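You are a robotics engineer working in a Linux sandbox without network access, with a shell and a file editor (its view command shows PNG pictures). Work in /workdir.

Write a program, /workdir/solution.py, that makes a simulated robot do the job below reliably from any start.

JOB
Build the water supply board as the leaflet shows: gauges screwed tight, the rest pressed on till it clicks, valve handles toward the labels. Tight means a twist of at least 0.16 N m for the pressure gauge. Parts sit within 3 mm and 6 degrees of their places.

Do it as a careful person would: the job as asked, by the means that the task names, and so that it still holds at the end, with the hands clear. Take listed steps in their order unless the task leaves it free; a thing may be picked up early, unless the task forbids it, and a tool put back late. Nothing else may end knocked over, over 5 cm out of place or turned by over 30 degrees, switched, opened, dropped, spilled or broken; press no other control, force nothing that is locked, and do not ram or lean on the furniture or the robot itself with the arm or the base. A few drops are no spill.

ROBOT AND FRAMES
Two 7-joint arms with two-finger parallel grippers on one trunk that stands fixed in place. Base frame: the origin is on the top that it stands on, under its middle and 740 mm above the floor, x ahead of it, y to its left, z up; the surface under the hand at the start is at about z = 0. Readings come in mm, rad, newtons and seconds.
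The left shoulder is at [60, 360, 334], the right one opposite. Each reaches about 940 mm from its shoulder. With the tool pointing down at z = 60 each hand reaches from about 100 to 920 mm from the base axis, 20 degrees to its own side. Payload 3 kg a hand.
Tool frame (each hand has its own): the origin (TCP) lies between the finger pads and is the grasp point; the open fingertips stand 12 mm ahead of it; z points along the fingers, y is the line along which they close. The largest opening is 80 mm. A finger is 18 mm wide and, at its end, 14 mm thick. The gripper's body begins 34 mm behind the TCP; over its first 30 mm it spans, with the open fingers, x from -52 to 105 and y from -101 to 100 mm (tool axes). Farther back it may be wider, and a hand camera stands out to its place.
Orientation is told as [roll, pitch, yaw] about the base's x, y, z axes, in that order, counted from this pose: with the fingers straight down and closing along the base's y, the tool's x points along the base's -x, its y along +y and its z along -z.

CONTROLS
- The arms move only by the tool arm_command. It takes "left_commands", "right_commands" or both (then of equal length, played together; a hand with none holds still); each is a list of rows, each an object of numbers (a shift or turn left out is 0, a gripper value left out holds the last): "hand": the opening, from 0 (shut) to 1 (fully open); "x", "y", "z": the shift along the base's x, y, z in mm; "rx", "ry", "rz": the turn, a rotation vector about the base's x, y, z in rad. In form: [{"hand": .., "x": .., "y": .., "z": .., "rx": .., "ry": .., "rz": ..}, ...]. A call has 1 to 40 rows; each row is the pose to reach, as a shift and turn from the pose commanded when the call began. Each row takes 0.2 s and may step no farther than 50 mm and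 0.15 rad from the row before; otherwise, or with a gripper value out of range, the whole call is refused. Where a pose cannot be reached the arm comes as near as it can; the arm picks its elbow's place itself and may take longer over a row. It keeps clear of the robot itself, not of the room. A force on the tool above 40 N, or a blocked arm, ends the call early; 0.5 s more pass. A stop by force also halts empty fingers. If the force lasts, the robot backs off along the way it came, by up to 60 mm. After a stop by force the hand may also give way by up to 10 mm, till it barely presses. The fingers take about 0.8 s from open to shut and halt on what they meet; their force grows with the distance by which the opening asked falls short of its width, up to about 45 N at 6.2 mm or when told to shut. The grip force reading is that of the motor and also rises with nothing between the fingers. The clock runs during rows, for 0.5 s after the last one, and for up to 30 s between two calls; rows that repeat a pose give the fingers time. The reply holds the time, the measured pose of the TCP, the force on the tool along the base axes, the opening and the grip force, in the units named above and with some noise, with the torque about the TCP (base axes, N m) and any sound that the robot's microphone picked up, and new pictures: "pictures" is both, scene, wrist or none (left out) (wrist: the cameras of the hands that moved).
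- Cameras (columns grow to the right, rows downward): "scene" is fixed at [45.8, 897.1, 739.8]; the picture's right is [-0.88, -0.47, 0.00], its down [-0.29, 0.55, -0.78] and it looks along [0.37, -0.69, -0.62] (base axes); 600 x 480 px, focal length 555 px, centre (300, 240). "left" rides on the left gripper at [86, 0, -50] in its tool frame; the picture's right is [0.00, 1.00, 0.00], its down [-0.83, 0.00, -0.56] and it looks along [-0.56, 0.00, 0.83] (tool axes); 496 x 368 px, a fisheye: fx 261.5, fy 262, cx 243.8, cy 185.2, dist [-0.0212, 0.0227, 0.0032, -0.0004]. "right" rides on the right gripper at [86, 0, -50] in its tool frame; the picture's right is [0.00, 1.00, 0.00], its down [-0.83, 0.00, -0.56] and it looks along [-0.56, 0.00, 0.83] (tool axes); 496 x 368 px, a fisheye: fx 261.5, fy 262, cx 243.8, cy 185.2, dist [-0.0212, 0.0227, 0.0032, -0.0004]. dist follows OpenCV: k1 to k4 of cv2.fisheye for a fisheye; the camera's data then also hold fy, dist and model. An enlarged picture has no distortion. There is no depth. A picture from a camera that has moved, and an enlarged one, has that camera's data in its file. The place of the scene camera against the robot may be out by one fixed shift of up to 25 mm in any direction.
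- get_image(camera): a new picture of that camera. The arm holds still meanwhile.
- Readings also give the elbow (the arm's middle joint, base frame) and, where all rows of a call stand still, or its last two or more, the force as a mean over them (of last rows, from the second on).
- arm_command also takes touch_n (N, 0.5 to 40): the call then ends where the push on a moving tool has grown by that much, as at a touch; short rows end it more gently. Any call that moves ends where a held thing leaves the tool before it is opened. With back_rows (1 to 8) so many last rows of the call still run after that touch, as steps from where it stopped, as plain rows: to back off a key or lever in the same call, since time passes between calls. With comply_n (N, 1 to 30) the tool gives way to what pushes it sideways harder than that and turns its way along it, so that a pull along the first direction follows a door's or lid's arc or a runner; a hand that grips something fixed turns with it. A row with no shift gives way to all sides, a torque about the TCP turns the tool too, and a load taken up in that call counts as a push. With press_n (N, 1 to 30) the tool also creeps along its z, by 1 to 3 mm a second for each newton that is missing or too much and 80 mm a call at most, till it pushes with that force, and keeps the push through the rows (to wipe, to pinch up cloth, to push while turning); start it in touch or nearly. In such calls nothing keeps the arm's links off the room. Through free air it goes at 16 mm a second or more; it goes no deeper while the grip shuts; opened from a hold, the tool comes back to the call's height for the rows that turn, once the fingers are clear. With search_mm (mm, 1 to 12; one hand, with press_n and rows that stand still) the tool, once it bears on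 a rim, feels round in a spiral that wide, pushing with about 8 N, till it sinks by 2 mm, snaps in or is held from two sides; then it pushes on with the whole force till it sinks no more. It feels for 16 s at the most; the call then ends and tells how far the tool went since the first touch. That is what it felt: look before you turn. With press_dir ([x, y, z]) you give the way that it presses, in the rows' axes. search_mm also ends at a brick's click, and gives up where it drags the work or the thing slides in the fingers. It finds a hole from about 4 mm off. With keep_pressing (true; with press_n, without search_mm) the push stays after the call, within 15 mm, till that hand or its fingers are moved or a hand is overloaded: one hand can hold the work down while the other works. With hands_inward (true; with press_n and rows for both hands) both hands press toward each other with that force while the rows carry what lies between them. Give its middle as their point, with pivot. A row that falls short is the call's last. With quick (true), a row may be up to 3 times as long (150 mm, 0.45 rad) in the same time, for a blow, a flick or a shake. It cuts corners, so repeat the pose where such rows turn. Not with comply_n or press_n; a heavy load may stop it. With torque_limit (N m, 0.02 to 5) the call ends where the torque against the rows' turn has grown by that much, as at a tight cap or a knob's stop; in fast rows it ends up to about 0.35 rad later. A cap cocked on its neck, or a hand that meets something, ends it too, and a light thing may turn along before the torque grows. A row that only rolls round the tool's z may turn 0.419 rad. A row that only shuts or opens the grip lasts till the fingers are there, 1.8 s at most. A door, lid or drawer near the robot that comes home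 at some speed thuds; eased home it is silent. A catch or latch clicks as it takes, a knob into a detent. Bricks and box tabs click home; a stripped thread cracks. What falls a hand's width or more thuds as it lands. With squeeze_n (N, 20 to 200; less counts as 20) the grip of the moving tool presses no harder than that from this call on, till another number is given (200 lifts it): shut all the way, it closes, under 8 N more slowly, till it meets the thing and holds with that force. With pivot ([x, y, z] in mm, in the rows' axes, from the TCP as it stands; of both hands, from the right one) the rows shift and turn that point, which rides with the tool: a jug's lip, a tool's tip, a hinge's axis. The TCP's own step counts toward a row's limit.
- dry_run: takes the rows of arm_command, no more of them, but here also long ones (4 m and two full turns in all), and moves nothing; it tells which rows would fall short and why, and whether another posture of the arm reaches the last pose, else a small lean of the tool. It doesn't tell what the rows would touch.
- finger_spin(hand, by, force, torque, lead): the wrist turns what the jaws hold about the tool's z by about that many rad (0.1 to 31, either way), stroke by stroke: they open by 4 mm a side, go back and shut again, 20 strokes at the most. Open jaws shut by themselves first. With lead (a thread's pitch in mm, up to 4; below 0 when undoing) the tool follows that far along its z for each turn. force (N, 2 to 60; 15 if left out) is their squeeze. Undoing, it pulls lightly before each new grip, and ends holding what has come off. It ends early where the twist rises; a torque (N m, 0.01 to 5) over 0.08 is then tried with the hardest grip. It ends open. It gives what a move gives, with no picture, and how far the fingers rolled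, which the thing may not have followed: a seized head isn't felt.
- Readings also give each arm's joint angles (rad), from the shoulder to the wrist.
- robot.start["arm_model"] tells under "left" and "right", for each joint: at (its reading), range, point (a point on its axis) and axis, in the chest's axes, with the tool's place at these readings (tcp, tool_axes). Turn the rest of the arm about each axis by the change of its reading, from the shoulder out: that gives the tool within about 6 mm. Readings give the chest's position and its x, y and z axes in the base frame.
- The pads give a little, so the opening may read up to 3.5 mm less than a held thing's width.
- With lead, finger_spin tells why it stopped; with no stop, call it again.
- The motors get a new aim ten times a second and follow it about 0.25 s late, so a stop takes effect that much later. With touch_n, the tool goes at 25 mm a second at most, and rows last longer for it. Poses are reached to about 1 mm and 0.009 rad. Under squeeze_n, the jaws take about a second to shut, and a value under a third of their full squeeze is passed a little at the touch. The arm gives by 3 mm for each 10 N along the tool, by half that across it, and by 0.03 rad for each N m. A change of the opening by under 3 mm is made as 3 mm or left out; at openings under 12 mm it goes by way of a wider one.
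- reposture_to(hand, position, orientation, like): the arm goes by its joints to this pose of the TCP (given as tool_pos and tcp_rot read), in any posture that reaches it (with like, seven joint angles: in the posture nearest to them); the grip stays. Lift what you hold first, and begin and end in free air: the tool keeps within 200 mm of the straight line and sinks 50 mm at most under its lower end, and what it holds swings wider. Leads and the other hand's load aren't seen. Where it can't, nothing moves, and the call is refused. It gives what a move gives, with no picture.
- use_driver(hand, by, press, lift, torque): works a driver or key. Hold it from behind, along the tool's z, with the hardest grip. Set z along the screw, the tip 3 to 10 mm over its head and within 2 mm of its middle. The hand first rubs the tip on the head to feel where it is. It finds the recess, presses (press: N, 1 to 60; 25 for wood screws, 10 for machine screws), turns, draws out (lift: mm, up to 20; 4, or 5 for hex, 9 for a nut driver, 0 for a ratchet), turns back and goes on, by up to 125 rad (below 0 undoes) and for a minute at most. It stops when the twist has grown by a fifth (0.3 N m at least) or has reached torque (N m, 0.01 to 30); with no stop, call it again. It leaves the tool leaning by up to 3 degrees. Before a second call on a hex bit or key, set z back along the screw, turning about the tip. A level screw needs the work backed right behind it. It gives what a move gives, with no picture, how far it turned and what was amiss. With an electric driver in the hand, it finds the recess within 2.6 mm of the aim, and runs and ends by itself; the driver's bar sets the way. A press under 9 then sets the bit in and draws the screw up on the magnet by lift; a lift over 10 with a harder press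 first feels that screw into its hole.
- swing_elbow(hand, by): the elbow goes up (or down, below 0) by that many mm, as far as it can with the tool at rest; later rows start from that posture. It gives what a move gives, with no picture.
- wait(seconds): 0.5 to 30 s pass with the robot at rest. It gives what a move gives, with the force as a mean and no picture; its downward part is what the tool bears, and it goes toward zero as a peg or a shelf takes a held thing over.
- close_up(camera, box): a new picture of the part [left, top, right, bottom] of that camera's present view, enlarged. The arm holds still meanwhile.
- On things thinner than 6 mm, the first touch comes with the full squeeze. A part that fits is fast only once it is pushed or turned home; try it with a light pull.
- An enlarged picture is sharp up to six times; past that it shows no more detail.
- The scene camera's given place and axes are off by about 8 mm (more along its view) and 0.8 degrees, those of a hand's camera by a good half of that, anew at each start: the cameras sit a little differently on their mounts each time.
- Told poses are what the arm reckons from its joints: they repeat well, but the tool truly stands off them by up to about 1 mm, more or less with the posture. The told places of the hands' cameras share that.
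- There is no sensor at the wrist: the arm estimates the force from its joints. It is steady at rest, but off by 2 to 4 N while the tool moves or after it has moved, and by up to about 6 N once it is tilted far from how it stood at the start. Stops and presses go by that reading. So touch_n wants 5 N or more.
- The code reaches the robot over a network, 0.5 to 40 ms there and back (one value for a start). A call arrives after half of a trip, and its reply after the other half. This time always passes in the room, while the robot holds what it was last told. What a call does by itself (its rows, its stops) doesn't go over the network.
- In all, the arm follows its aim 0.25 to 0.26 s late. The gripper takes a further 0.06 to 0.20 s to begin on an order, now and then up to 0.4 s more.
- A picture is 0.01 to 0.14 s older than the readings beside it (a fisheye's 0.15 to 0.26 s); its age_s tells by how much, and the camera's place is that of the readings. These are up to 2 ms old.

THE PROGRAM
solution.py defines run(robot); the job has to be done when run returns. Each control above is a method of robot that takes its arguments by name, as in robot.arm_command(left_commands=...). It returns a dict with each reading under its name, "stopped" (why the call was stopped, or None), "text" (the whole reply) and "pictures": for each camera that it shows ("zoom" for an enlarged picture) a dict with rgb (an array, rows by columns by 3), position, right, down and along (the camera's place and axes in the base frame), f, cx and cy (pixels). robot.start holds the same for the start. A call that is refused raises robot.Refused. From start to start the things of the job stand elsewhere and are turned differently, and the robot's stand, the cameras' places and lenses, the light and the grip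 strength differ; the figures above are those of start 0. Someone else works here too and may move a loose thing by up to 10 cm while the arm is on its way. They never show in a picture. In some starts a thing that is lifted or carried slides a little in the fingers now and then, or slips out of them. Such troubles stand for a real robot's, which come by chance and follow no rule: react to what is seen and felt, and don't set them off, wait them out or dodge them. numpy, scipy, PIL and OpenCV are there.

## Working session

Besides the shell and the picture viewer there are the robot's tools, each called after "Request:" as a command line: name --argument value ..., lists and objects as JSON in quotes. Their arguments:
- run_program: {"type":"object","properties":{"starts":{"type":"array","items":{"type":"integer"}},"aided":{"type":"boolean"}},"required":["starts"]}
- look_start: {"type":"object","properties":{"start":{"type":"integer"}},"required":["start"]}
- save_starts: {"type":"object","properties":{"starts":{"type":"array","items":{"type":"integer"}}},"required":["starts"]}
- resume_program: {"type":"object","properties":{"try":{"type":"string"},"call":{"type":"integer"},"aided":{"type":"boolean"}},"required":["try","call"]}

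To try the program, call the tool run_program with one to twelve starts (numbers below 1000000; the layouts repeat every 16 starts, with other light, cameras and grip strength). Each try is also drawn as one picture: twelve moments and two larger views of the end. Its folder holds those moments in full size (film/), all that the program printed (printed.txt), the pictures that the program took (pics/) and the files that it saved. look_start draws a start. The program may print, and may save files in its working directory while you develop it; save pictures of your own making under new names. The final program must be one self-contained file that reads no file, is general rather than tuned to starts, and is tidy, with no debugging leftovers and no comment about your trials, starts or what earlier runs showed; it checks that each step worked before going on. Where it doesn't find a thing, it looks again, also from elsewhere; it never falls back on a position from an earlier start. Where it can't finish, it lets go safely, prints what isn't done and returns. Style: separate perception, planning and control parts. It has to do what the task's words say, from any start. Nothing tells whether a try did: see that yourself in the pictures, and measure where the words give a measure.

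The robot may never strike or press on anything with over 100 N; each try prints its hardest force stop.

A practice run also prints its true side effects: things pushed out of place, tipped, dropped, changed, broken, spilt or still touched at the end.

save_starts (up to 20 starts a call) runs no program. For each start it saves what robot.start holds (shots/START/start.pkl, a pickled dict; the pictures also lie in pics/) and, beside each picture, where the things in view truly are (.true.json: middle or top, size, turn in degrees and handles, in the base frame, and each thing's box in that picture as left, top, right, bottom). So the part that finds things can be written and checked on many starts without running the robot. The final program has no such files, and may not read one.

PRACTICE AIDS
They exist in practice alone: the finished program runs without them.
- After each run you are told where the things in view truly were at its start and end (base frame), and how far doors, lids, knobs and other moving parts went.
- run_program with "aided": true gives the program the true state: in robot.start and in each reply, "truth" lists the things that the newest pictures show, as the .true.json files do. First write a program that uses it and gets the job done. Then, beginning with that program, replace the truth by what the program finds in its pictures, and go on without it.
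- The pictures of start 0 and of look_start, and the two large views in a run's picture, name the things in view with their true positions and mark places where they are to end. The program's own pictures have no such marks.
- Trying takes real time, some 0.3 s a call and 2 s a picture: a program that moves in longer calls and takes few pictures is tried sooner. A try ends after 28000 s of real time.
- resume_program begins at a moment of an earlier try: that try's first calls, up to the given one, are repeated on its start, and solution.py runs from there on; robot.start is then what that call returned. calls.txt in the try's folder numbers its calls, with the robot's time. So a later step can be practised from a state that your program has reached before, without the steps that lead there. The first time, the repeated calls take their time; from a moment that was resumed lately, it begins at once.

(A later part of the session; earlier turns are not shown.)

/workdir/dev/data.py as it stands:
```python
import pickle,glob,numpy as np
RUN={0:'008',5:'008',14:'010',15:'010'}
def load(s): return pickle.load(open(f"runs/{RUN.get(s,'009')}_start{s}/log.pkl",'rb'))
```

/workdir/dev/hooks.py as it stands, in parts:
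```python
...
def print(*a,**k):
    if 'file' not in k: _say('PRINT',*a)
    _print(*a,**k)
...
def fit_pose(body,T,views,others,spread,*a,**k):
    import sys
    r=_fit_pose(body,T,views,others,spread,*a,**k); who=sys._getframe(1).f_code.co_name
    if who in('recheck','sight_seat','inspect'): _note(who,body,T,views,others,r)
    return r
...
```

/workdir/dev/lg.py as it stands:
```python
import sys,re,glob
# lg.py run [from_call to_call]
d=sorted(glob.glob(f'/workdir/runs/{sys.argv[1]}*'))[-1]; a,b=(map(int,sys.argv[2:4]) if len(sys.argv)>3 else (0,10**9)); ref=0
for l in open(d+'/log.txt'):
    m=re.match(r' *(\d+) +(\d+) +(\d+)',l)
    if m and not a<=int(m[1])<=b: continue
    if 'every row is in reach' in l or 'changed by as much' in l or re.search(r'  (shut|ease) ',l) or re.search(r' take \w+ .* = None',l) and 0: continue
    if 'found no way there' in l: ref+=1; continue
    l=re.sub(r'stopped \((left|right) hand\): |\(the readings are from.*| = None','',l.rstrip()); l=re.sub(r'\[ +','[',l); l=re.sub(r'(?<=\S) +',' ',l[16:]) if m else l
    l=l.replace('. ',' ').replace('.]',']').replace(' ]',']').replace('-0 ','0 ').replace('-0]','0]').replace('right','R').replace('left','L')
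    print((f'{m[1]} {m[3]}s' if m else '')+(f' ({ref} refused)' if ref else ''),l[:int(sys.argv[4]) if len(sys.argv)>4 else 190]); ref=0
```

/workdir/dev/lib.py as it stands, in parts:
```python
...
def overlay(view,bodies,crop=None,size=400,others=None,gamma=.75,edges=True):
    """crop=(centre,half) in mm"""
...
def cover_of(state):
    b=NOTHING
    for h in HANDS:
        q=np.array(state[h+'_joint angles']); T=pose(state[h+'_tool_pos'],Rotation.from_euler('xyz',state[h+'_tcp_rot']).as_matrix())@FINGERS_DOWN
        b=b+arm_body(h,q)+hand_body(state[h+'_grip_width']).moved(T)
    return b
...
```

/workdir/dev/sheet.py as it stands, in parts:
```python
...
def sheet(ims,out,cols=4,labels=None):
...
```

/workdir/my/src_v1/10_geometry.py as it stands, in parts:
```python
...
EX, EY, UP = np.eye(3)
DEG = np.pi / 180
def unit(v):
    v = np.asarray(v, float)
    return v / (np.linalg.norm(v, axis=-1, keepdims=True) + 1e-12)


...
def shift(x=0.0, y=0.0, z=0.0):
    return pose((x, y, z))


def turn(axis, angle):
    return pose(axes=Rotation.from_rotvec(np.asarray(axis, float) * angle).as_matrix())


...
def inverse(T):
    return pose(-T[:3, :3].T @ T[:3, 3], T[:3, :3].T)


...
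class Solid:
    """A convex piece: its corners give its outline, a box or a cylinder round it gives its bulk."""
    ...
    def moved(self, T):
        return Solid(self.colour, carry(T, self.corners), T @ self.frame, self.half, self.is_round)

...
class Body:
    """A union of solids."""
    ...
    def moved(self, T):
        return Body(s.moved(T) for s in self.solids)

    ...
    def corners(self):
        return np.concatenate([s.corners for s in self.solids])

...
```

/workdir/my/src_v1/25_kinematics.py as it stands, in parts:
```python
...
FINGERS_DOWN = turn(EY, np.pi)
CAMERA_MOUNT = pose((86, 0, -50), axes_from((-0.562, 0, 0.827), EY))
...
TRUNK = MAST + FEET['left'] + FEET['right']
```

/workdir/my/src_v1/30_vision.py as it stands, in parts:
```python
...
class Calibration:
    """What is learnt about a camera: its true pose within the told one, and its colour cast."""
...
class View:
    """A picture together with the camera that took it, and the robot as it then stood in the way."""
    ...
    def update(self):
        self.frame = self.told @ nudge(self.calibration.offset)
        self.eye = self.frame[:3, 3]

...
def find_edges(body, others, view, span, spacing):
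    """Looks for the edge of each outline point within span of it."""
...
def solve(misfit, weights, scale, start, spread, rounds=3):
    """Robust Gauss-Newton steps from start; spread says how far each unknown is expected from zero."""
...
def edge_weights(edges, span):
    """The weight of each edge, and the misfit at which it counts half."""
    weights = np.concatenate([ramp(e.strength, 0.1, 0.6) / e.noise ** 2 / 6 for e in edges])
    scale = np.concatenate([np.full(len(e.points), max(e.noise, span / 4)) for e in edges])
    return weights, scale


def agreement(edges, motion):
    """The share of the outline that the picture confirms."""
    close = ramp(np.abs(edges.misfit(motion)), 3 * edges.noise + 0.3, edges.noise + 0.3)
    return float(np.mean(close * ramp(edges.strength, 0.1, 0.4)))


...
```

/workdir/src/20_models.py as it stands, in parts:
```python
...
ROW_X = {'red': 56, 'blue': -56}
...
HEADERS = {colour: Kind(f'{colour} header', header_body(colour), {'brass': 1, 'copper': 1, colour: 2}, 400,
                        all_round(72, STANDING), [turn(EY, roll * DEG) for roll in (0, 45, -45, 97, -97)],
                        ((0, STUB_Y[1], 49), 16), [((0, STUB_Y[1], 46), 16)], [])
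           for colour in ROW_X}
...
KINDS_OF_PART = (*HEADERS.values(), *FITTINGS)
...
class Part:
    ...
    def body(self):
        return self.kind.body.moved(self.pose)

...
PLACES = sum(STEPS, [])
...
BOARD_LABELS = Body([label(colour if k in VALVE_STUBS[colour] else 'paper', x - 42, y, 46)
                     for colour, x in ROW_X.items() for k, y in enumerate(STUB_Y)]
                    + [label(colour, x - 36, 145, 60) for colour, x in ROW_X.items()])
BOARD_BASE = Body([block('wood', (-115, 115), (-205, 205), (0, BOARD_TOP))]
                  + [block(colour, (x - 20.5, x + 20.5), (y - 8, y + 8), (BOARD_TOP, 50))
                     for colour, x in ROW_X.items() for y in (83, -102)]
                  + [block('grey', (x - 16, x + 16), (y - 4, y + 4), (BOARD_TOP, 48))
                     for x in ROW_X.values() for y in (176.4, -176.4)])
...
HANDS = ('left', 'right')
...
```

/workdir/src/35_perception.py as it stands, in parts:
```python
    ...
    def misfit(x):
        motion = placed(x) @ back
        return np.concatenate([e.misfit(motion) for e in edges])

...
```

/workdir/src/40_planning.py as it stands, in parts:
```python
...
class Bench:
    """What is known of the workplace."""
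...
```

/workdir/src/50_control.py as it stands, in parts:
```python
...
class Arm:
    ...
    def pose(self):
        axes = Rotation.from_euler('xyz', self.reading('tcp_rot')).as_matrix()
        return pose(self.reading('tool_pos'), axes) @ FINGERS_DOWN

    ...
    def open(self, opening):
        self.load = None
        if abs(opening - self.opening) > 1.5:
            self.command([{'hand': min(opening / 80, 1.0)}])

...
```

```bash
cd /workdir; python dev/lg.py 026 1000 1719 150 | grep -v -E "^[0-9]+ [0-9]+s +(pick_up|fetch|hand_over|set_on|push_home|examine|take)" | cut -c1-165 | head -175
```

```text
1002 1331s     feel L [381.5 12.6 101.5]t0 = 11.02 at [380.9 12 112.5] F[0.1 -0.2 1.3] w46.7
1002 1331s    screw_in L [382.9 12.4 66.6]t0
1003 1333s     press L 8 1.60 at [381.1 11.9 112.5] F[-1.2 1.2 6.8] w46.7
1008 1338s     press L 8 1.60 at [382.9 12.7 89.1] F[0.7 -1.1 0.7] w0.0
1009 1340s      [finger_spin] stopped: the jaws are shut, and hold nothing stops so far: 1, the hardest at 40 N | fingers rolled: 0.0 | strokes: 0 | stopped: the
1010 1341s      [finger_spin] stopped: the jaws are shut, and hold nothing stops so far: 1, the hardest at 40 N | fingers rolled: 0.0 | strokes: 0 | stopped: the
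1011 1342s      [finger_spin] stopped: the jaws are shut, and hold nothing stops so far: 1, the hardest at 40 N | fingers rolled: 0.0 | strokes: 0 | stopped: the
1012 1343s      [finger_spin] stopped: the jaws are shut, and hold nothing stops so far: 1, the hardest at 40 N | fingers rolled: 0.0 | strokes: 0 | stopped: the
1012 1343s     screw L 0.30 = False at [382.9 12.8 89.1] F[0.7 -1 0.6] w0.0
1014 1345s    inspect L gauge on the red header [382.9 12.4 66.6]t0 err[-87.1 -3.6 58.7] tilt 0/153 #55 s0.08 d[0 0.1 11.3] r[0 0 0]
1014 1345s   fit gauge on the red header !! the gauge on the red header did not stay in its place
1014 1345s   PRINT Setback: the gauge on the red header did not stay in its place.
1015 1346s   survey [382.9 12.4 66.6]
1075 1431s   <red valve [371, 359, 17] t93> <blue valve [206, 370, 15] t94> <blue valve [482, 61, 19] t109> <gauge [470, 16, 29] t157> <red valve [313, 287, 24] 
1075 1431s   fit gauge on the red header
1084 1464s     = <gauge [470, 16, 29] t156> err[-0.1 -0.3 -0.6] tilt 156/153 c0.48
1089 1472s      recheck L <gauge [470, 16, 29] t156> err[0.1 0.7 -0.6] tilt 156/153 #56 s0.56 d[0.2 1.1 0] r[0 0 -7.7]
1091 1475s       feel L [466.3 13.8 37.5]t27 = 0.79 at [466.8 13.4 37] F[-0.8 -2 1.4] w60.2
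1106 1499s      check_grip L R = ( True) side w48+12 at[6.4 -3.6 17] m2.5 err[0 -0.7 -1.1] tilt 67/63 #57 s0.56 d[0.8 0.4 -0.7] r[0 0 0]
1108 1505s       feel R [407.6 206.4 174]t67 = 0.69 at [407.8 207 174.1] F[-0.8 -0.1 1] w59.8
1121 1525s      check_grip R = ( True) UP w48+12 at[3 1.2 34.8] m10.0 err[-1 1.5 0.3] tilt 0/5 #58 s0.45 d[-1.2 3 0.2] r[0 0 0]
1121 1525s     sight_seat R gauge on the red header = [383.7 14.5 66.6]t0 off[-2.2 1.7 0] #59 s0.51 d[-2.2 1.7 0] r[0 0 0]
1124 1529s     feel R [384.9 11.5 99.5]t0 = 7.63 at [384.9 11.6 107.1] F[-1.8 -0.4 0.9] w47.7
1124 1529s    screw_in R [383.7 14.5 66.6]t0
1125 1532s     press R 8 1.60 at [385 11.7 106.9] F[-3.1 -1.7 8] w47.7
1131 1539s     press R 8 1.60 at [383.7 14.3 107.8] F[-3.7 -4.2 9.9] w47.0
1132 1589s      [finger_spin] stops so far: 1, the hardest at 40 N | fingers rolled: 12.008 | strokes: 5
1133 1626s      [finger_spin] stopped: the twist at the wrist rose to the torque asked for stops so far: 1, the hardest at 40 N | fingers rolled: 6.562 | strokes
1133 1626s     screw R 0.30 = True at [386 12.7 103.6] F[-0.6 -0.8 0.4] w71.4
1135 1628s    inspect R gauge on the red header [383.7 14.5 66.6]t0 = (0.40 0.00) err[-2.3 1.5 -0.3] tilt 0/0 #60 s0.77 d[0.3 -0.6 0.4] r[0 0 0]
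1136 1629s   fit gauge on the blue header
1145 1648s     = <gauge [518, 312, 24] t90> err[1.6 0.4 -0.2] tilt 90/91 c0.65
1154 1665s      recheck R <gauge [518, 312, 24] t90> err[-0.8 1.2 -0.4] tilt 90/91 #61 s0.53 d[-2.5 0.8 -0.2] r[0 0 0]
1156 1668s       feel R [512.6 313.2 29.6]t30 = 0.93 at [512.9 313.1 30.5] F[-0.8 -0.2 0.6] w60.2
1169 1689s      check_grip R L = ( True) side w48+12 at[7.4 0.6 18.6] m5.7 err[-0.6 0.1 -1.4] tilt 60/61 #62 s0.81 d[-0.6 1.4 -0.7] r[0 0 0]
1171 1694s       feel L [406.3 386.3 174]t60 = 0.52 at [406.4 386 173.6] F[0.1 -1.3 2] w59.5
1184 1719s      check_grip L = ( True) UP w48+12 at[-0.6 -2.1 34.8] m10.0 err[-0.1 -2 -0.8] tilt 0/1 #63 s0.52 d[-0.6 -2.1 0.2] r[0 0 0]
1184 1720s     sight_seat L gauge on the blue header = [271.5 13.2 66.6]t0 off[-2.4 0.2 0] #64 s0.65 d[-2.4 0.2 0] r[0 0 0]
1186 1722s      check_grip L = ( True) UP w48+12 at[-0.9 -2.2 34.6] m10.0 err[-0.2 -2.5 -0.8] tilt 0/1 #65 s0.51 d[-0.2 -0.1 0.2] r[0 0 0]
1186 1722s     sight_seat L gauge on the blue header = [271.5 13.2 66.6]t0 off[-2.5 0.2 0] #66 s0.66 d[-2.5 0.2 0] r[0 0 0]
1189 1727s     feel L [272.3 15.3 99.3]t0 = 10.94 at [272.9 15.1 110.2] F[0 -0.8 0.4] w47.0
1189 1727s    screw_in L [271.5 13.2 66.6]t0
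1190 1730s     press L 8 1.60 at [272.6 15 110.2] F[-0.4 -0.8 5] w47.0
1195 1738s     press L 8 1.60 at [273.8 13.3 110.5] F[5 7.7 18.3] w46.7
1196 1777s      [finger_spin] stops so far: 1, the hardest at 40 N | fingers rolled: 12.008 | strokes: 5
1197 1812s      [finger_spin] stopped: the twist at the wrist rose to the torque asked for stops so far: 1, the hardest at 40 N | fingers rolled: 6.318 | strokes
1197 1812s     screw L 0.30 = True at [273.4 12.9 105.7] F[1 -1.1 -0.7] w71.0
1199 1815s    inspect L gauge on the blue header [271.5 13.2 66.6]t0 = (-1.38 0.00) err[-2.5 0.2 -0.3] tilt 0/0 #67 s0.81 d[0.5 -0.3 -1.4] r[0 0 0]
1200 1816s   clear_board
1200 1818s   fit red valve on stub 1 of the red header
1214 1839s     = <red valve [314, 288, 24] t94> err[0.7 -0.2 0.1] tilt 94/94 c0.75
1223 1852s      recheck R <red valve [314, 288, 24] t94> err[-0.6 1.1 -0.1] tilt 94/94 #68 s0.65 d[-1.2 1.2 -0.1] r[0 0 0.8]
1225 1854s       feel R [289 278 27.3]t4 = 0.66 at [289.3 278.4 27.7] F[-0.9 0 -0.1] w36.2
1237 1872s      check_grip R L = ( True) side w24+12 at[0 3.6 14] m11.0 err[-0.5 -1.2 -1] tilt 70/69 #69 s0.70 d[-0.8 0.5 0.1] r[0.4 0.8 0.3]
1239 1876s       feel L [406.4 207.1 174.6]t70 = 0.94 at [405.8 206.6 174.1] F[-0.9 -0.2 1.7] w33.0
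1250 1888s      check_grip L = ( True) UP w21+12 at[0.7 1.1 60.3] m9.7 err[1 0.9 -3.3] tilt 0/1 #70 s0.80 d[0.7 1.1 -2.3] r[0 0 0.7]
1250 1889s     sight_seat L red valve on stub 1 of the red header = [383.5 -56.9 72.1]t0 off[-2.4 0.3 0] #71 s0.61 d[-2.3 0.3 0] r[0 0 0]
1252 1890s      check_grip L = ( True) UP w21+12 at[0.6 0.9 59.7] m9.7 err[0.1 0.1 -2.7] tilt 0/1 #72 s0.79 d[-0.2 -0.2 0.6] r[0 0 0.2]
1252 1890s     sight_seat L red valve on stub 1 of the red header = [383.2 -57.6 72.1]t0 off[-2.6 -0.4 0] #73 s0.60 d[-2.6 -0.4 0] r[0 0 0]
1255 1894s     feel L [382.6 -58.5 129.8]t0 = 21.28 at [383 -59.2 151.1] F[0.1 0 0.3] w23.4
1256 1899s      [arm_command] stopped: stopped in row 5 (L hand): it sank and bears again, or is held from two sides; the commanded pose is now the measured one 
1256 1899s     press L 12 1 search_mm=5 at [385.5 -58.2 130.4] F[0.7 0.6 1.2] w23.4
1257 1900s     feel L [385.5 -58.2 129.8]t0 = 0.58 at [385.6 -58.1 130.4] F[0.6 0.2 0.8] w23.4
1258 1903s     press L 22 2 at [385.8 -58.3 130] F[-4.3 6.1 20.4] w23.4
1264 1909s     feel L [383.2 -57.6 159.1]t0 = 4.48 at [383.5 -57.6 163.6] F[-0.5 -0.4 2] w0.0
1265 1912s      [arm_command] heard: snap
1265 1912s     press L 30 2 at [384.2 -58.6 162.7] F[-4.5 6.7 28.6] w0.0
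1271 1916s    inspect L red valve on stub 1 of the red header [383.2 -57.6 72.1]t0 = (0.75 0.02) err[-2.6 -0.6 0.1] tilt 0/0 #74 s0.82 d[0.2 -0.3 0.8] r[0 0 0.9]
1272 1917s   fit red valve on stub 3 of the red header
1284 1936s     = <red valve [374, 359, 17] t94> err[1.2 1 0.1] tilt 94/94 c0.68
1289 1941s      recheck R <red valve [374, 359, 17] t94> err[-1.2 2.4 -0.1] tilt 94/94 #75 s0.55 d[-2.3 1.5 -0.1] r[0 0 -0.9]
1291 1944s       feel R [352.1 377.2 18]t4 = 0.64 at [352.6 377 18.4] F[-2.1 -0.9 0.3] w35.8
1303 1960s      check_grip R L = ( True) side w24+12 at[3.1 -2.9 12.6] m11.1 err[-1.5 -0.7 0.4] tilt 70/70 #76 s0.70 d[-1.2 1.5 -0.1] r[0 1.3 0.4]
1305 1964s       feel L [406.5 386.5 174.5]t70 = 0.36 at [406.7 386.3 174.3] F[-0.3 -0.3 2.9] w33.0
1317 1980s      check_grip L = ( True) UP w21+12 at[-0.8 0.1 63.6] m9.8 err[0.4 -0.2 -1.7] tilt 6/6 #77 s0.83 d[2.6 -0.4 -6] r[-1.6 -5.9 -4.5]
1317 1980s     sight_seat L red valve on stub 3 of the red header = [382.8 -177.3 72.1]t0 off[-2.8 -0.1 0] #78 s0.52 d[-2.8 -0.1 0] r[0 0 0]
1319 1982s      check_grip L = ( True) UP w21+12 at[-0.3 0.1 64.7] m9.8 err[0.6 -0.7 -2.8] tilt 0/1 #79 s0.86 d[0.5 -0.1 -1.1] r[0 0 0.2]
1319 1982s     sight_seat L red valve on stub 3 of the red header = [382.9 -177.4 72.1]t0 off[-2.7 -0.3 0] #80 s0.50 d[-2.7 -0.3 0] r[0 0 0]
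1322 1986s     feel L [383.2 -177.5 134.8]t6 = 21.18 at [382.8 -178.3 156] F[0.7 -0.4 -0.4] w22.7
1323 1994s      [arm_command] stopped: stopped in row 5 (L hand): it sank and bears again, or is held from two sides; the commanded pose is now the measured one 
1323 1994s     press L 12 1 search_mm=5 at [385.9 -177 135.6] F[0.8 -1.6 1.8] w22.7
1324 1995s     feel L [385.9 -177 134.8]t6 = 0.67 at [386 -177 135.5] F[0.8 -1.4 2.9] w22.7
1325 1998s      [arm_command] heard: snap
1325 1998s     press L 22 2 at [386.7 -177.2 134] F[-1.5 4.6 20] w22.7
1331 2004s    inspect L red valve on stub 3 of the red header [382.9 -177.4 72.1]t0 = (2.47 -0.01) err[-2.9 -0.4 0.1] tilt 0/0 #81 s0.76 d[0.1 0.4 2.5] r[0 0 -0.
1332 2005s   fit blue valve on stub 1 of the blue header
1339 2022s     = <blue valve [482, 61, 19] t109> err[-1.3 -0.6 0.9] tilt 109/107 c0.67
1345 2031s      recheck L <blue valve [482, 61, 19] t109> err[-1.8 0.4 0.8] tilt 109/107 #82 s0.62 d[-0.5 1.2 -0.1] r[0 0 -1]
1347 2034s       feel L [458.4 71.3 29.6]t26 = 0.80 at [457.8 71.4 29.2] F[1.6 -0.1 1.2] w36.2
1362 2057s      check_grip L R = ( True) side w24+12 at[1.3 3.2 13.6] m5.8 err[1.7 1.5 -2.4] tilt 52/51 #83 s0.72 d[0.5 -0.2 -0.4] r[1 0.6 -0.8]
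1364 2062s       feel R [408.3 206.6 174.3]t52 = 0.77 at [408.5 206.7 173.6] F[-0.5 0 1.1] w32.6
1377 2079s      check_grip R = ( True) UP w21+12 at[0.6 1.2 58.1] m9.7 err[1.8 0.9 -2.5] tilt 0/2 #84 s0.82 d[0.6 1.2 -0.1] r[0 0 0.1]
1377 2079s     sight_seat R blue valve on stub 1 of the blue header = [272.5 -54.4 72.1]t0 off[-1.3 2.6 0] #85 s0.62 d[-1.3 2.6 0] r[0 0 0]
1380 2083s     feel R [271.8 -55.6 128.2]t0 = 21.09 at [272.1 -55.2 149.3] F[-1.3 -1.5 0] w23.7
1381 2089s      [arm_command] stopped: stopped in row 5 (R hand): it sank and bears again, or is held from two sides; the commanded pose is now the measured one 
1381 2089s     press R 12 1 search_mm=5 at [274.3 -57.1 127.1] F[-0.8 0 0.8] w23.7
1382 2089s     feel R [274.3 -57.1 128.2]t0 = 1.11 at [274.3 -57.1 127.1] F[-0.8 0.2 -2.1] w23.7
1385 2092s    inspect R blue valve on stub 1 of the blue header [272.5 -54.4 72.1]t0 = (-0.15 -0.01) err[-1.3 2.6 0.1] tilt 0/0 #86 s0.73 d[0.1 0.3 -0.2] r[0 0 -
1386 2092s   fit blue valve on stub 3 of the blue header
1394 2106s     = <blue valve [406, 247, 24] t94> err[-0.8 1 0.1] tilt 94/94 c0.82
1399 2112s      recheck R <blue valve [406, 247, 24] t94> err[0.8 -1.2 -0.1] tilt 94/94 #87 s0.66 d[1.6 -2.3 -0.1] r[0 0 0.2]
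1401 2114s       feel R [433.2 239.9 27.3]t4 = 0.63 at [433 240.4 27.6] F[-0.9 -0.7 0.8] w35.5
1413 2133s      check_grip R L = ( True) side w24+12 at[0.4 4.5 13.4] m11.0 err[-0.1 0.2 -1.3] tilt 45/45 #88 s0.72 d[-0.9 0.9 0] r[0 1.5 1.5]
1415 2138s       feel L [406.5 386 174.6]t45 = 0.69 at [407.2 386 174.6] F[0.6 -0.8 1.4] w32.6
1427 2159s      check_grip L = ( True) UP w21+12 at[0 0.5 60.2] m9.7 err[0.7 0.9 -3] tilt 0/1 #89 s0.88 d[0 0.5 -2.2] r[0 0 -0.1]
1427 2159s     sight_seat L blue valve on stub 3 of the blue header = [271.5 -175.8 72.1]t0 off[-2.1 1.2 0] #90 s0.57 d[-2.1 1.2 0] r[0 0 0]
1430 2163s     feel L [271.5 -176.2 130.4]t0 = 21.04 at [271 -176.6 151.4] F[-0.7 -1.2 0.2] w23.4
1431 2170s      [arm_command] stopped: stopped in row 5 (L hand): it sank and bears again, or is held from two sides; the commanded pose is now the measured one 
1431 2170s     press L 12 1 search_mm=5 at [273.1 -177.6 131] F[0.8 -0.6 2.3] w23.4
1432 2170s     feel L [273.1 -177.6 130.4]t0 = 0.64 at [273.1 -177.5 131] F[0.7 -0.6 1.7] w23.4
1433 2174s     press L 22 2 at [273.5 -178 129.9] F[-1.4 4.6 20.5] w23.4
1440 2180s     feel L [271.5 -175.8 159.1]t0 = 4.51 at [271.6 -175.2 163.6] F[-0.7 -0.2 0.1] w0.0
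1441 2183s      [arm_command] heard: snap
1441 2183s     press L 30 2 at [271.9 -176.7 162.5] F[-4.8 10.7 31.6] w0.0
1448 2189s    inspect L blue valve on stub 3 of the blue header [271.5 -175.8 72.1]t0 = (-1.64 0.02) err[-2.3 1.3 0.1] tilt 0/0 #91 s0.41 d[0.5 -0.6 -1.6] r[0 0 
1449 2190s   fit blue valve on stub 4 of the blue header
1460 2212s     = <blue valve [207, 370, 15] t94> err[-0.8 0.2 0.1] tilt 94/94 c0.67
1460 2217s     make_room <blue valve [207, 370, 15] t94>
1467 2232s       [reposture_to] stopped: the force on the tool passed its limit at 44 N 
1467 2232s   PRINT Setback: the R arm was stopped: the force on the tool passed its limit at 44 N 
1467 2232s   fit blue valve on stub 4 of the blue header
1479 2257s     = <blue valve [207, 370, 15] t94> err[-0.6 0.1 0.1] tilt 94/94 c0.64
1479 2262s     make_room <blue valve [207, 370, 15] t94>
1485 2273s       [dry_run] L hand would fall short: row 2, 3, 4, 5, 6, 7, 8 (row 2: the arm would meet the robot's body; short by 7.0 mm and 0.0 rad; no clear po
1489 2278s       [dry_run] L hand would fall short: row 4, 5, 6 (row 4: the arm would meet the robot's body; short by 27.0 mm and 0.0 rad; no clear posture reach
1498 2288s       [dry_run] R hand would fall short: row 4, 5, 6 (row 4: the arm would meet the robot's body; short by 21.0 mm and 0.0 rad; no clear posture reach
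1509 2300s       [dry_run] L hand would fall short: row 5, 6, 7, 8 (row 5: the arm would meet the robot's body; short by 5.0 mm and 0.0 rad; no clear posture rea
1517 2310s       [dry_run] R hand would fall short: row 4, 5, 6 (row 4: the arm would meet the robot's body; short by 19.0 mm and 0.0 rad; no clear posture reach
1525 2319s       [dry_run] L hand would fall short: row 3, 4, 5, 6 (row 3: the arm would meet the robot's body; short by 16.0 mm and 0.0 rad; no clear posture re
1525 2319s     make_room <blue valve [207, 370, 15] t94> !! the blue valve could not be gripped
1525 2319s   PRINT Setback: the blue valve could not be gripped.
1525 2319s   fit blue valve on stub 4 of the blue header
1536 2340s     = <blue valve [206, 371, 15] t94> err[-2 0.6 0.1] tilt 94/94 c0.72
1536 2345s     make_room <blue valve [206, 371, 15] t94>
1543 2369s       [dry_run] R hand would fall short: row 4, 5, 6 (row 4: the arm would meet the robot's body; short by 7.0 mm and 0.0 rad; no clear posture reache
1548 2375s       [dry_run] R hand would fall short: row 4, 5, 6 (row 4: the arm would meet the robot's body; short by 23.0 mm and 0.0 rad; no clear posture reach
1561 2390s       [dry_run] L hand would fall short: row 2, 3, 4, 5, 6, 7, 8 (row 2: the arm would meet the robot's body; short by 27.0 mm and 0.0 rad; no clear p
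1570 2399s       [dry_run] R hand would fall short: row 5 (row 5: the arm would meet the robot's body; short by 8.0 mm and 0.0 rad; no clear posture reaches the 
1579 2408s       [dry_run] L hand would fall short: row 4 (row 4: the arm would meet the robot's body; short by 7.0 mm and 0.0 rad; no clear posture reaches the 
1590 2419s       [dry_run] R hand would fall short: row 5 (row 5: the arm would meet the robot's body; short by 15.0 mm and 0.0 rad; no clear posture reaches the
1590 2419s     make_room <blue valve [206, 371, 15] t94> !! the blue valve could not be gripped
1590 2419s   PRINT Setback: the blue valve could not be gripped.
1590 2419s   fit blue valve on stub 4 of the blue header
1605 2446s     = <blue valve [208, 370, 15] t94> err[-0.2 -0.1 0.1] tilt 94/94 c0.67
1605 2450s     make_room <blue valve [208, 370, 15] t94>
1613 2482s       [dry_run] R hand would fall short: row 5, 6 (row 5: the arm would meet the robot's body; short by 10.0 mm and 0.0 rad; no clear posture reaches 
1619 2490s       [dry_run] R hand would fall short: row 2, 3, 4, 5 (row 2: the arm would meet the robot's body; short by 4.0 mm and 0.0 rad; no clear posture rea
1631 2503s       recheck L <blue valve [208, 370, 15] t94> err[-1.3 0.7 -0.1] tilt 94/94 #92 s0.67 d[-1.3 0.8 -0.1] r[0 0 1.1]
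1633 2505s        feel L [233.3 342.4 20.1]t15 = 0.65 at [233.4 342.4 19.5] F[-1.2 0.7 1.1] w23.7
1635 2509s      put_down L
1636 2510s       check_grip L = ( True) side w12+12 at[-0.4 -11.2 75.7] m3.6 err[-0.5 0.1 -1.8] tilt 94/93 #93 s0.58 d[-0.2 -0.3 -1.3] r[0.7 -1.3 -0.1]
1647 2535s (2 refused)       feel L [355.2 426.1 13]t16 6 = 6.01 at [356.5 427.5 18.7] F[0 0 0.2] w11.2
1659 2556s     = <blue valve [325, 447, 15] t94> err[1.5 1.4 0.1] tilt 94/94 c0.84
1665 2565s      recheck R <blue valve [325, 447, 15] t94> err[2.7 1 -0.2] tilt 94/94 #94 s0.75 d[1.1 -0.4 -0.3] r[0 0 0.5]
1667 2568s       feel R [313 436.7 32.4]t16 = 0.84 at [312.3 436.5 32] F[-1.5 -0.7 0.8] w20.8
1680 2589s      check_grip R L = ( True) side w9+12 at[26.5 -13.8 34.3] m7.2 err[-0.4 0.6 -0.9] tilt 45/45 #95 s0.68 d[1.5 1.2 1.1] r[0 -0.6 0.6]
1682 2595s       feel L [408.5 296.6 175.8]t45 = 0.70 at [409.1 296.3 175.7] F[-1.1 -0.2 1.3] w33.0
1693 2613s      check_grip L = ( True) UP w21+12 at[-3.4 0.2 61.1] m8.2 err[-3.3 -0.1 -3.5] tilt 0/1 #96 s0.81 d[-3.3 0.4 -3.1] r[0 0 -1.1]
1693 2613s     sight_seat L blue valve on stub 4 of the blue header = [271.4 -236.6 72.1]t0 off[-2.1 0.4 0] #97 s0.52 d[-2.1 0.4 0] r[0 0 0]
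1695 2615s      check_grip L = ( True) UP w21+12 at[-3.4 0 61.2] m8.2 err[-2.6 -1.2 -3] tilt 0/1 #98 s0.80 d[-0.1 -0.4 -0.1] r[0 0 1.5]
1695 2615s     sight_seat L blue valve on stub 4 of the blue header = [271.3 -236.6 72.1]t0 off[-2.2 0.4 0] #99 s0.51 d[-2.2 0.4 0] r[0 0 0]
1698 2621s     feel L [274.7 -236.6 131.3]t0 = 0.82 at [274.5 -237.4 131.4] F[0.7 -2 0.5] w23.0
1699 2624s     press L 22 2 at [274.4 -238.1 130.9] F[-1.3 3.6 20.2] w23.0
1706 2632s     feel L [271.3 -236.6 159.1]t0 = 4.81 at [271.7 -237 163.9] F[0.5 0.5 1.7] w0.0
1707 2635s      [arm_command] heard: snap
1707 2635s     press L 30 2 at [271.8 -238.2 162.3] F[-2.6 11.2 31] w0.0
1715 2641s    inspect L blue valve on stub 4 of the blue header [271.3 -236.6 72.1]t0 = (-2.89 -0.03) err[-2.5 -0.5 0.1] tilt 0/0 #100 s0.78 d[0 -0.2 -2.9] r[0 0
1719 2647s   PRINT The water supply board is built.
```

```bash
cd /workdir; cat > dev/jb.py <<'EOF'
exec(open('/workdir/dev/lib.py').read())
class Job:
    def __init__(s,run):
        s.dir=sorted(glob.glob(f'/workdir/runs/{run}*'))[-1]; D=pickle.load(open(s.dir+'/job.pkl','rb')); s.log,s.fits,s.surveys=D['log'],D['fits'],D['surveys']
        s.snaps=pickle.load(open(s.dir+'/snaps.pkl','rb')); s.cal={h:Calibration(*map(np.copy,s.snaps[0]['cal'][h])) for h in HANDS}; s.board=s.snaps[0]['board']
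    def view(s,i,cover=None,cal=None):
        e=s.log[i]; pic=dict(e['pic'],rgb=cv2.imdecode(e['pic']['rgb'],1))
        v=View(pic,(cal or s.cal)[e['cam']],cover_of(e['state'])+TRUNK if cover is None else cover); v.index=i; v.cam=e['cam']; return v
    def tool(s,i,h=None):
        e=s.log[i]; st=e['state']; h=h or e['cam']
        return pose(st[h+'_tool_pos'],Rotation.from_euler('xyz',st[h+'_tcp_rot']).as_matrix())@FINGERS_DOWN
    def fit(s,k):
        f=s.fits[k]; return dict(f,body=unplain(f['body']),others=unplain(f['others']),views=[s.view(v[0],unplain(v[3])) for v in f['views']])
    def show(s,k,size=400,T=None,half=None):
        f=s.fit(k); b=f['body'].moved(f['T1'] if T is None else T); c=b.corners(); 
        return [overlay(v,[b],((c.min(0)+c.max(0))/2,half or 0.75*np.ptp(c,axis=0).max()),size,f['others']) for v in f['views']]
    def bench(s,k):
        n=s.snaps[k]; b=Bench(n['board']); b.pegboard=unplain(n['peg']); by={x.name:x for x in KINDS_OF_PART}
        b.loose=[Part(by[a],T) for a,T in n['loose']]; b.fitted={PLACES[i]:Part(PLACES[i].kind,T) for i,T in n['fitted'].items()}; return b
def unplain(l): return Body(Solid(*a) for a in l)
EOF
cat dev/sheet.py; cat > dev/t_c1.py <<'EOF'
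exec(open('/workdir/dev/jb.py').read())
J=Job('026')
print({h:c.offset*[1,1,1,57.3,57.3,57.3] for h,c in J.cal.items()})
for i in range(0,20):
    e=J.log[i]; v=J.view(i); T=J.tool(i); M=inverse(T)@v.told
    print(i,e['n'],e['cam'],e['tag'],v.size,v.focal.round(1),v.middle.round(1),M[:3,3],M[:3,2].round(3),e['pic'].get('age_s'),v.eye.round())
for k in (2,22,29,45,52,71):
    i=J.fits[k]['views'][0][0]; e=J.log[i]; v=J.view(i); T=J.tool(i); M=inverse(T)@v.told
    print(k,i,e['n'],e['cam'],e['tag'],v.size,v.focal.round(1),v.middle.round(1),M[:3,3],M[:3,2].round(3),e['pic'].get('age_s'),v.eye.round())
sheet(sum([J.show(k) for k in (1,2,28,29,44,45,70,71)],[]),'my/c1.png',4)
EOF
export OMP_NUM_THREADS=1 OPENBLAS_NUM_THREADS=1; python dev/t_c1.py
```

```text
import sys,pickle,numpy as np
from PIL import Image, ImageDraw
def sheet(ims,out,cols=4,labels=None):
    w=max(i.shape[1] for i in ims); h=max(i.shape[0] for i in ims)
    rows=(len(ims)+cols-1)//cols
    M=Image.new('RGB',(w*min(cols,len(ims)),h*rows))
    d=ImageDraw.Draw(M)
    for j,i in enumerate(ims):
        M.paste(Image.fromarray(np.asarray(i).astype(np.uint8)),((j%cols)*w,(j//cols)*h))
        d.text(((j%cols)*w+3,(j//cols)*h+3),str(labels[j] if labels else j),fill=(255,255,0))
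    M.save(out)
if __name__=='__main__':
    L=pickle.load(open(sys.argv[1]+'/log.pkl','rb'))
    idx=[int(a) for a in sys.argv[3:]] or range(len(L))
    sheet([L[i]['pic']['rgb'] for i in idx],'my/sheet.png',int(sys.argv[2]),[f"{i} {L[i]['tag']}" for i in idx])
{'left': array([-3.26,  0.22,  1.45,  0.41, -0.78,  0.05]), 'right': array([ 2.54, -2.34, -0.67, -0.43,  0.06,  0.07])}
0 1 left get_image [496 368] [261.5 262. ] [243.3 184.7] [ 86.7  -0.3 -50.2] [-0.56  0.    0.83] 0.246 [510.  48. 326.]
1 2 right get_image [496 368] [261.5 262. ] [243.3 184.7] [ 86.1   0.2 -50. ] [-0.56 -0.    0.83] 0.254 [ 334. -445.  392.]
2 8 left get_image [496 368] [261.5 262. ] [243.3 184.7] [ 86.57  -0.66 -50.16] [-0.56 -0.    0.83] 0.225 [296.  16. 528.]
3 10 left close_up [496 496] [349.6 349.6] [249.  247.7] [ 86.82  -0.49 -50.21] [-0.56 -0.    0.83] 0.239 [177. -61. 397.]
4 12 left close_up [496 496] [349.2 349.2] [246.8 245.6] [ 86.61  -0.13 -50.59] [-0.56 -0.    0.83] 0.226 [232.  29. 217.]
5 14 left close_up [496 496] [349.6 349.6] [249.  247.7] [ 86.48  -0.23 -50.84] [-0.56  0.    0.83] 0.247 [ 183. -163.  192.]
6 16 left close_up [496 496] [349.6 349.6] [249.  247.7] [ 86.61   0.26 -50.29] [-0.56 -0.    0.83] 0.244 [ 273. -264.  216.]
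7 18 left close_up [496 496] [347.4 347.4] [248.  249.9] [ 87.01   0.38 -50.16] [-0.56 -0.    0.83] 0.241 [ 252. -219.  396.]
8 21 left close_up [496 496] [347.5 347.5] [250.2 250. ] [ 86.18  -0.8  -50.1 ] [-0.56  0.    0.83] 0.249 [268.  69. 216.]
9 23 left close_up [496 496] [348.3 348.3] [246.8 251. ] [ 85.79  -0.41 -50.7 ] [-0.56 -0.    0.83] 0.249 [331.  10. 379.]
10 25 left close_up [496 496] [349.6 349.6] [249.  247.7] [ 85.73  -0.59 -50.46] [-0.56  0.    0.83] 0.24 [366.  -8. 191.]
11 30 right close_up [496 496] [349. 349.] [249.1 249.9] [ 85.85   0.24 -50.2 ] [-0.56 -0.    0.83] 0.246 [ 175. -141.  398.]
12 32 right close_up [496 496] [349. 349.] [246.8 249.9] [ 85.87   0.57 -49.94] [-0.56 -0.    0.83] 0.226 [ 230. -230.  218.]
13 34 right close_up [496 496] [348.1 348.1] [248.  247.7] [ 85.95   0.36 -50.3 ] [-0.56 -0.    0.83] 0.23 [230. -21. 218.]
14 36 right close_up [496 496] [347.4 347.4] [245.7 248.8] [ 86.1    0.68 -50.49] [-0.56 -0.    0.83] 0.224 [271.  65. 217.]
15 38 right close_up [496 496] [349.6 349.6] [249.  247.7] [ 85.99   0.61 -50.21] [-0.56 -0.    0.83] 0.251 [251.  20. 398.]
16 41 right close_up [496 496] [347.4 347.4] [248.  249.9] [ 85.37  -0.22 -50.17] [-0.56 -0.    0.83] 0.242 [ 291. -274.  218.]
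17 43 right close_up [496 496] [348.4 348.4] [249.1 248.8] [ 85.94  -0.14 -50.2 ] [-0.56  0.    0.83] 0.243 [ 292. -219.  380.]
18 45 right close_up [496 496] [346.8 346.8] [247.9 249.9] [ 85.94  -0.43 -50.45] [-0.56  0.    0.83] 0.223 [ 336. -152.  217.]
19 50 left close_up [496 496] [622.9 622.9] [289.7 164.6] [ 86.34  -0.2  -50.1 ] [-0.56 -0.    0.83] 0.228 [160. 640. 389.]
2 75 226 right get_image [496 368] [261.5 262. ] [243.3 184.7] [ 86.5   -0.64 -50.1 ] [-0.56  0.    0.83] 0.25 [ 474. -119.  173.]
22 100 573 right get_image [496 368] [261.5 262. ] [243.3 184.7] [ 86.2   -0.36 -50.17] [-0.56  0.    0.83] 0.23 [ 363. -120.  172.]
29 111 726 right close_up [496 496] [482.9 482.9] [267.3  29.7] [ 85.97  -0.03 -49.89] [-0.56  0.    0.83] 0.242 [ 339. -192.  190.]
45 131 885 right close_up [496 496] [379.3 379.3] [263.5  95.5] [ 85.76  -0.06 -50.17] [-0.56  0.    0.83] 0.234 [339. -62. 195.]
52 153 997 left close_up [496 496] [368. 368.] [220.9 100.2] [ 86.8  -0.1 -50.6] [-0.56 -0.    0.83] 0.233 [300.  10. 196.]
71 197 1250 left close_up [496 496] [298.7 298.7] [201.5 151.2] [ 86.89   0.27 -50.23] [-0.56 -0.    0.83] 0.253 [ 313. -102.  224.]
```

View /workdir/my/c1.png

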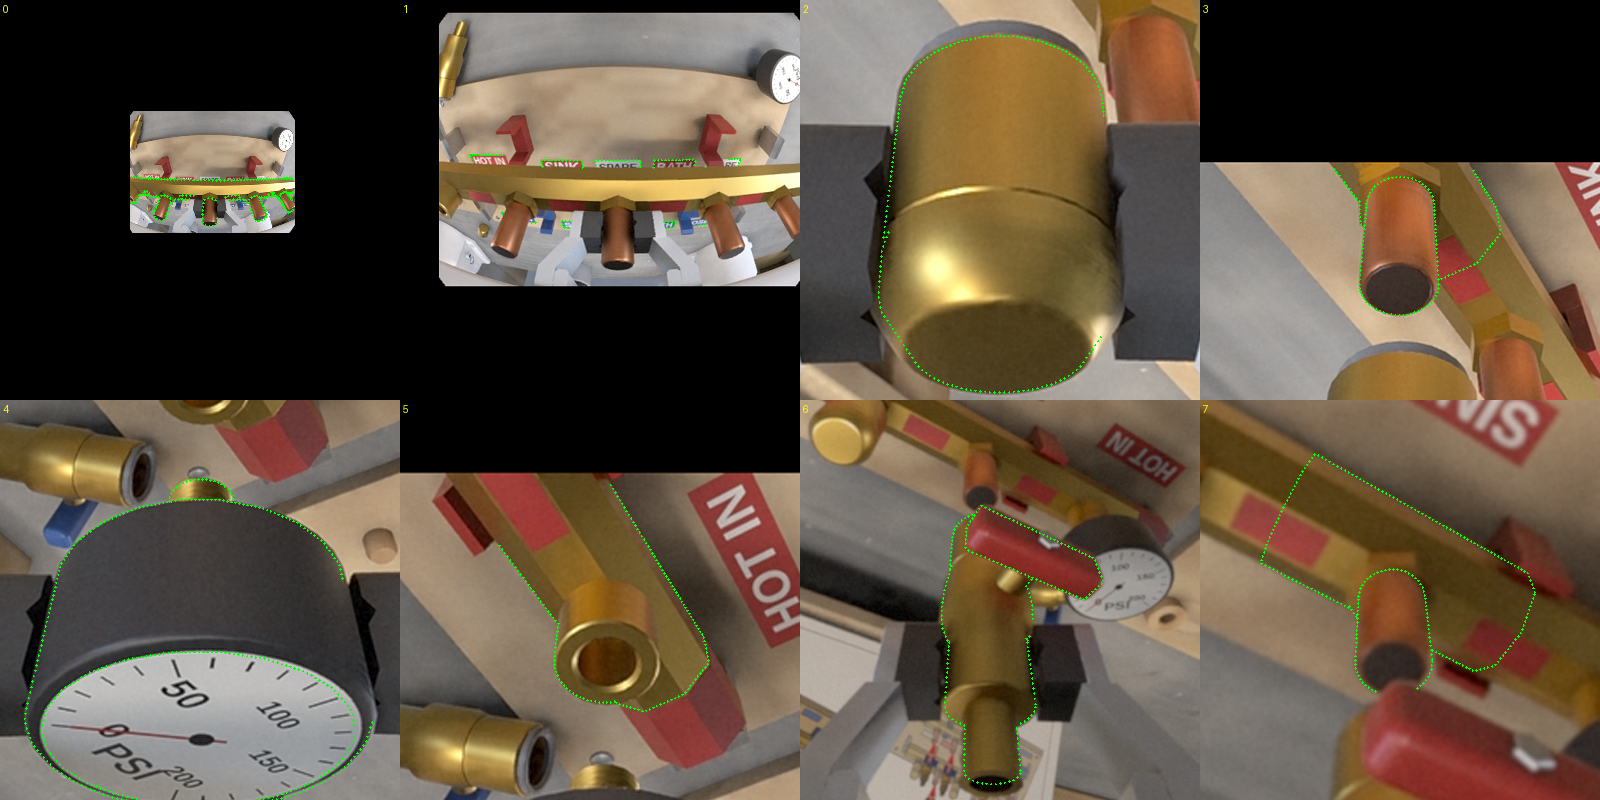

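```bash
cd /workdir; cat > dev/t_c2.py <<'EOF'
exec(open('/workdir/dev/jb.py').read())
J=Job('026'); true=shift(330,-105,0)
hdr={r:HEADERS[r].body.moved(true@shift(ROW_X[r],0,30)) for r in ROW_X}
for i in (3,4,5,6,7,8,11,12,13,14,111,153):
    v=J.view(i); M=inverse(J.tool(i)@CAMERA_MOUNT)@v.told; print(i,M[:3,3],Rotation.from_matrix(M[:3,:3]).as_rotvec()/DEG)
def items(close):
    out=[(J.view(i),BOARD_LABELS.moved(true),BOARD_BASE.moved(true)) for i in range(3,19)]
    if close:
        for k,f in enumerate(J.fits):
            if f['who']=='sight_seat':
                f=J.fit(k); out.append((f['views'][0],f['body'].moved(true@inverse(J.board)),f['others']))
    return out
def run_(close,zfree,ffree,xyfree=20):
    I=items(close); f0=[v.focal.copy() for v,_,_ in I]
    def placed(x):
        for h,o in zip(HANDS,x[4:].reshape(-1,7)): J.cal[h].offset=o[:6].copy(); J.cal[h].k=o[6]
        for (v,_,_),f in zip(I,f0): v.update(); v.focal=f*(1+v.calibration.k)
        return true@pose(x[:3])@turn(UP,x[3])@inverse(true)
    spread=np.array([xyfree,xyfree,zfree,.1]+[5,5,10,.01,.01,.01,ffree]*2); x=np.r_[np.zeros(4),*[np.r_[J.snaps[0]['cal'][h][0],0] for h in HANDS]]
    for span in (5,4,3,2,1.5,1.5):
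        B=placed(x); back=inverse(B); E=[find_edges(b.moved(B),o,v,span,3) for v,b,o in I]; E=[e for e in E if e]
        x=solve(lambda y:(lambda m:np.concatenate([e.misfit(m) for e in E]))(placed(y)@back),*edge_weights(E,span),x,spread)
    B=placed(x)
    print('close',close,'z',zfree,'f',ffree,'board',x[:3],round(x[3]/DEG,2),'\n  ',x[4:11]*[1,1,1,57.3,57.3,57.3,100],x[11:]*[1,1,1,57.3,57.3,57.3,100],'agree',np.mean([agreement(e,B@back) for e in E[:16]]).round(3),np.mean([agreement(e,B@back) for e in E[16:]] or [0]).round(3))
    R=[]
    for v,b,o in items(True)[16:]:
        v.focal=v.focal*(1+v.calibration.k); T,s=fit_pose(b,np.eye(4),[v],o,(3,3,.01,1e-4,1e-4,1e-4),(3,2,1.2)); R.append((v.cam,v.frame[:2,0]@T[:2,3],unit(v.frame[:2,2])@T[:2,3]))
    for h in HANDS: a=np.array([r[1:] for r in R if r[0]==h]); print('    ',h,'side,away mean',a.mean(0),'sd',a.std(0))
run_(0,.3,1e-5); run_(0,5,1e-5); run_(0,.01,1e-5); run_(0,.01,.02); run_(0,5,.02); run_(1,.01,1e-5,.01); run_(1,.01,.02,.01); run_(1,5,.02,.01)
EOF
export OMP_NUM_THREADS=1 OPENBLAS_NUM_THREADS=1; python dev/t_c2.py
```

```text
3 [-0.49 -0.56 -0.64] [-0.03 -0.01 -0.05]
4 [-0.13 -0.18 -0.83] [ 0.02 -0.04  0.02]
5 [-0.23  0.07 -0.97] [ 0.06  0.   -0.1 ]
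6 [ 0.26 -0.34 -0.59] [ 0.05 -0.05 -0.04]
7 [ 0.38 -0.74 -0.7 ] [ 0.01 -0.08  0.01]
8 [-0.8  -0.09 -0.19] [-0.07  0.   -0.08]
11 [ 0.24  0.23 -0.08] [ 0.03 -0.   -0.03]
12 [0.57 0.07 0.12] [ 0.05 -0.04  0.01]
13 [ 0.36  0.21 -0.22] [ 0.03 -0.06 -0.02]
14 [ 0.68  0.19 -0.46] [-0.01 -0.08 -0.04]
111 [-0.03 -0.04  0.11] [ 0.    0.   -0.05]
153 [-0.1  -0.32 -0.95] [ 0.02 -0.03 -0.03]
close 0 z 0.3 f 1e-05 board [-0.28 -0.09 -0.5 ] -0.09 
   [-3.44  0.24  1.61  0.43 -0.73  0.05  0.  ] [ 2.43 -2.39 -0.53 -0.44  0.09  0.07 -0.  ] agree 0.875 0.0
     left side,away mean [-0.38 -1.49] sd [1.46 2.13]
     right side,away mean [ 1.26 -1.9 ] sd [0.89 0.67]
close 0 z 5 f 1e-05 board [-0.37 -0.02 -1.43] -0.06 
   [-3.44 -0.41  2.43  0.38 -0.76  0.04  0.  ] [ 2.38 -2.7   0.46 -0.44  0.12  0.05 -0.  ] agree 0.874 0.0
     left side,away mean [-0.44 -1.72] sd [1.45 2.11]
     right side,away mean [ 1.24 -2.05] sd [0.94 0.76]
close 0 z 0.01 f 1e-05 board [-0.24 -0.12 -0.  ] -0.1 
   [-3.36  0.54  1.15  0.44 -0.74  0.06  0.  ] [ 2.43 -2.21 -1.01 -0.43  0.08  0.08 -0.  ] agree 0.874 0.0
     left side,away mean [-0.32 -1.37] sd [1.46 2.09]
     right side,away mean [ 1.23 -1.8 ] sd [0.89 0.67]
close 0 z 0.01 f 0.02 board [-0.26 -0.13 -0.  ] -0.1 
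   [-3.59  0.45 -0.03  0.41 -0.68  0.05  0.6 ] [ 2.47 -2.35 -1.75 -0.47  0.07  0.09  0.36] agree 0.874 0.0
     left side,away mean [-0.37 -1.33] sd [1.46 2.12]
     right side,away mean [ 1.26 -1.86] sd [0.89 0.67]
close 0 z 5 f 0.02 board [-0.39 -0.02 -1.64] -0.06 
   [-3.93 -0.66 -0.22  0.31 -0.62  0.02  1.44] [ 2.32 -2.74  1.25 -0.43  0.14  0.04 -0.26] agree 0.871 0.0
     left side,away mean [-0.54 -1.74] sd [1.48 2.15]
     right side,away mean [ 1.2  -2.06] sd [0.96 0.81]
close 1 z 0.01 f 1e-05 board [ 0.01 -0.   -0.  ] -0.21 
   [-2.99  0.8   0.95  0.47 -0.77  0.13 -0.  ] [ 1.17 -0.36  0.48 -0.21  0.23  0.22 -0.  ] agree 0.811 0.426
     left side,away mean [-0.03 -1.28] sd [1.44 2.1 ]
     right side,away mean [ 0.54 -0.3 ] sd [0.77 0.69]
close 1 z 0.01 f 0.02 board [ 0.01 -0.   -0.  ] -0.2 
   [-3.4   0.79 -0.02  0.47 -0.65  0.14  0.54] [ 1.11 -0.27  2.18 -0.17  0.26  0.2  -0.82] agree 0.815 0.424
     left side,away mean [-0.1  -1.24] sd [1.45 2.11]
     right side,away mean [ 0.55 -0.3 ] sd [0.79 0.71]
close 1 z 5 f 0.02 board [-0.    0.   -3.45] 0.02 
   [-4.   -1.23  0.21  0.29 -0.52 -0.04  2.09] [ 1.06 -2.61  3.8  -0.4   0.33  0.   -0.42] agree 0.83 0.455
     left side,away mean [-0.3  -1.92] sd [1.44 2.17]
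     right side,away mean [ 0.41 -1.61] sd [1.01 1.14]
```

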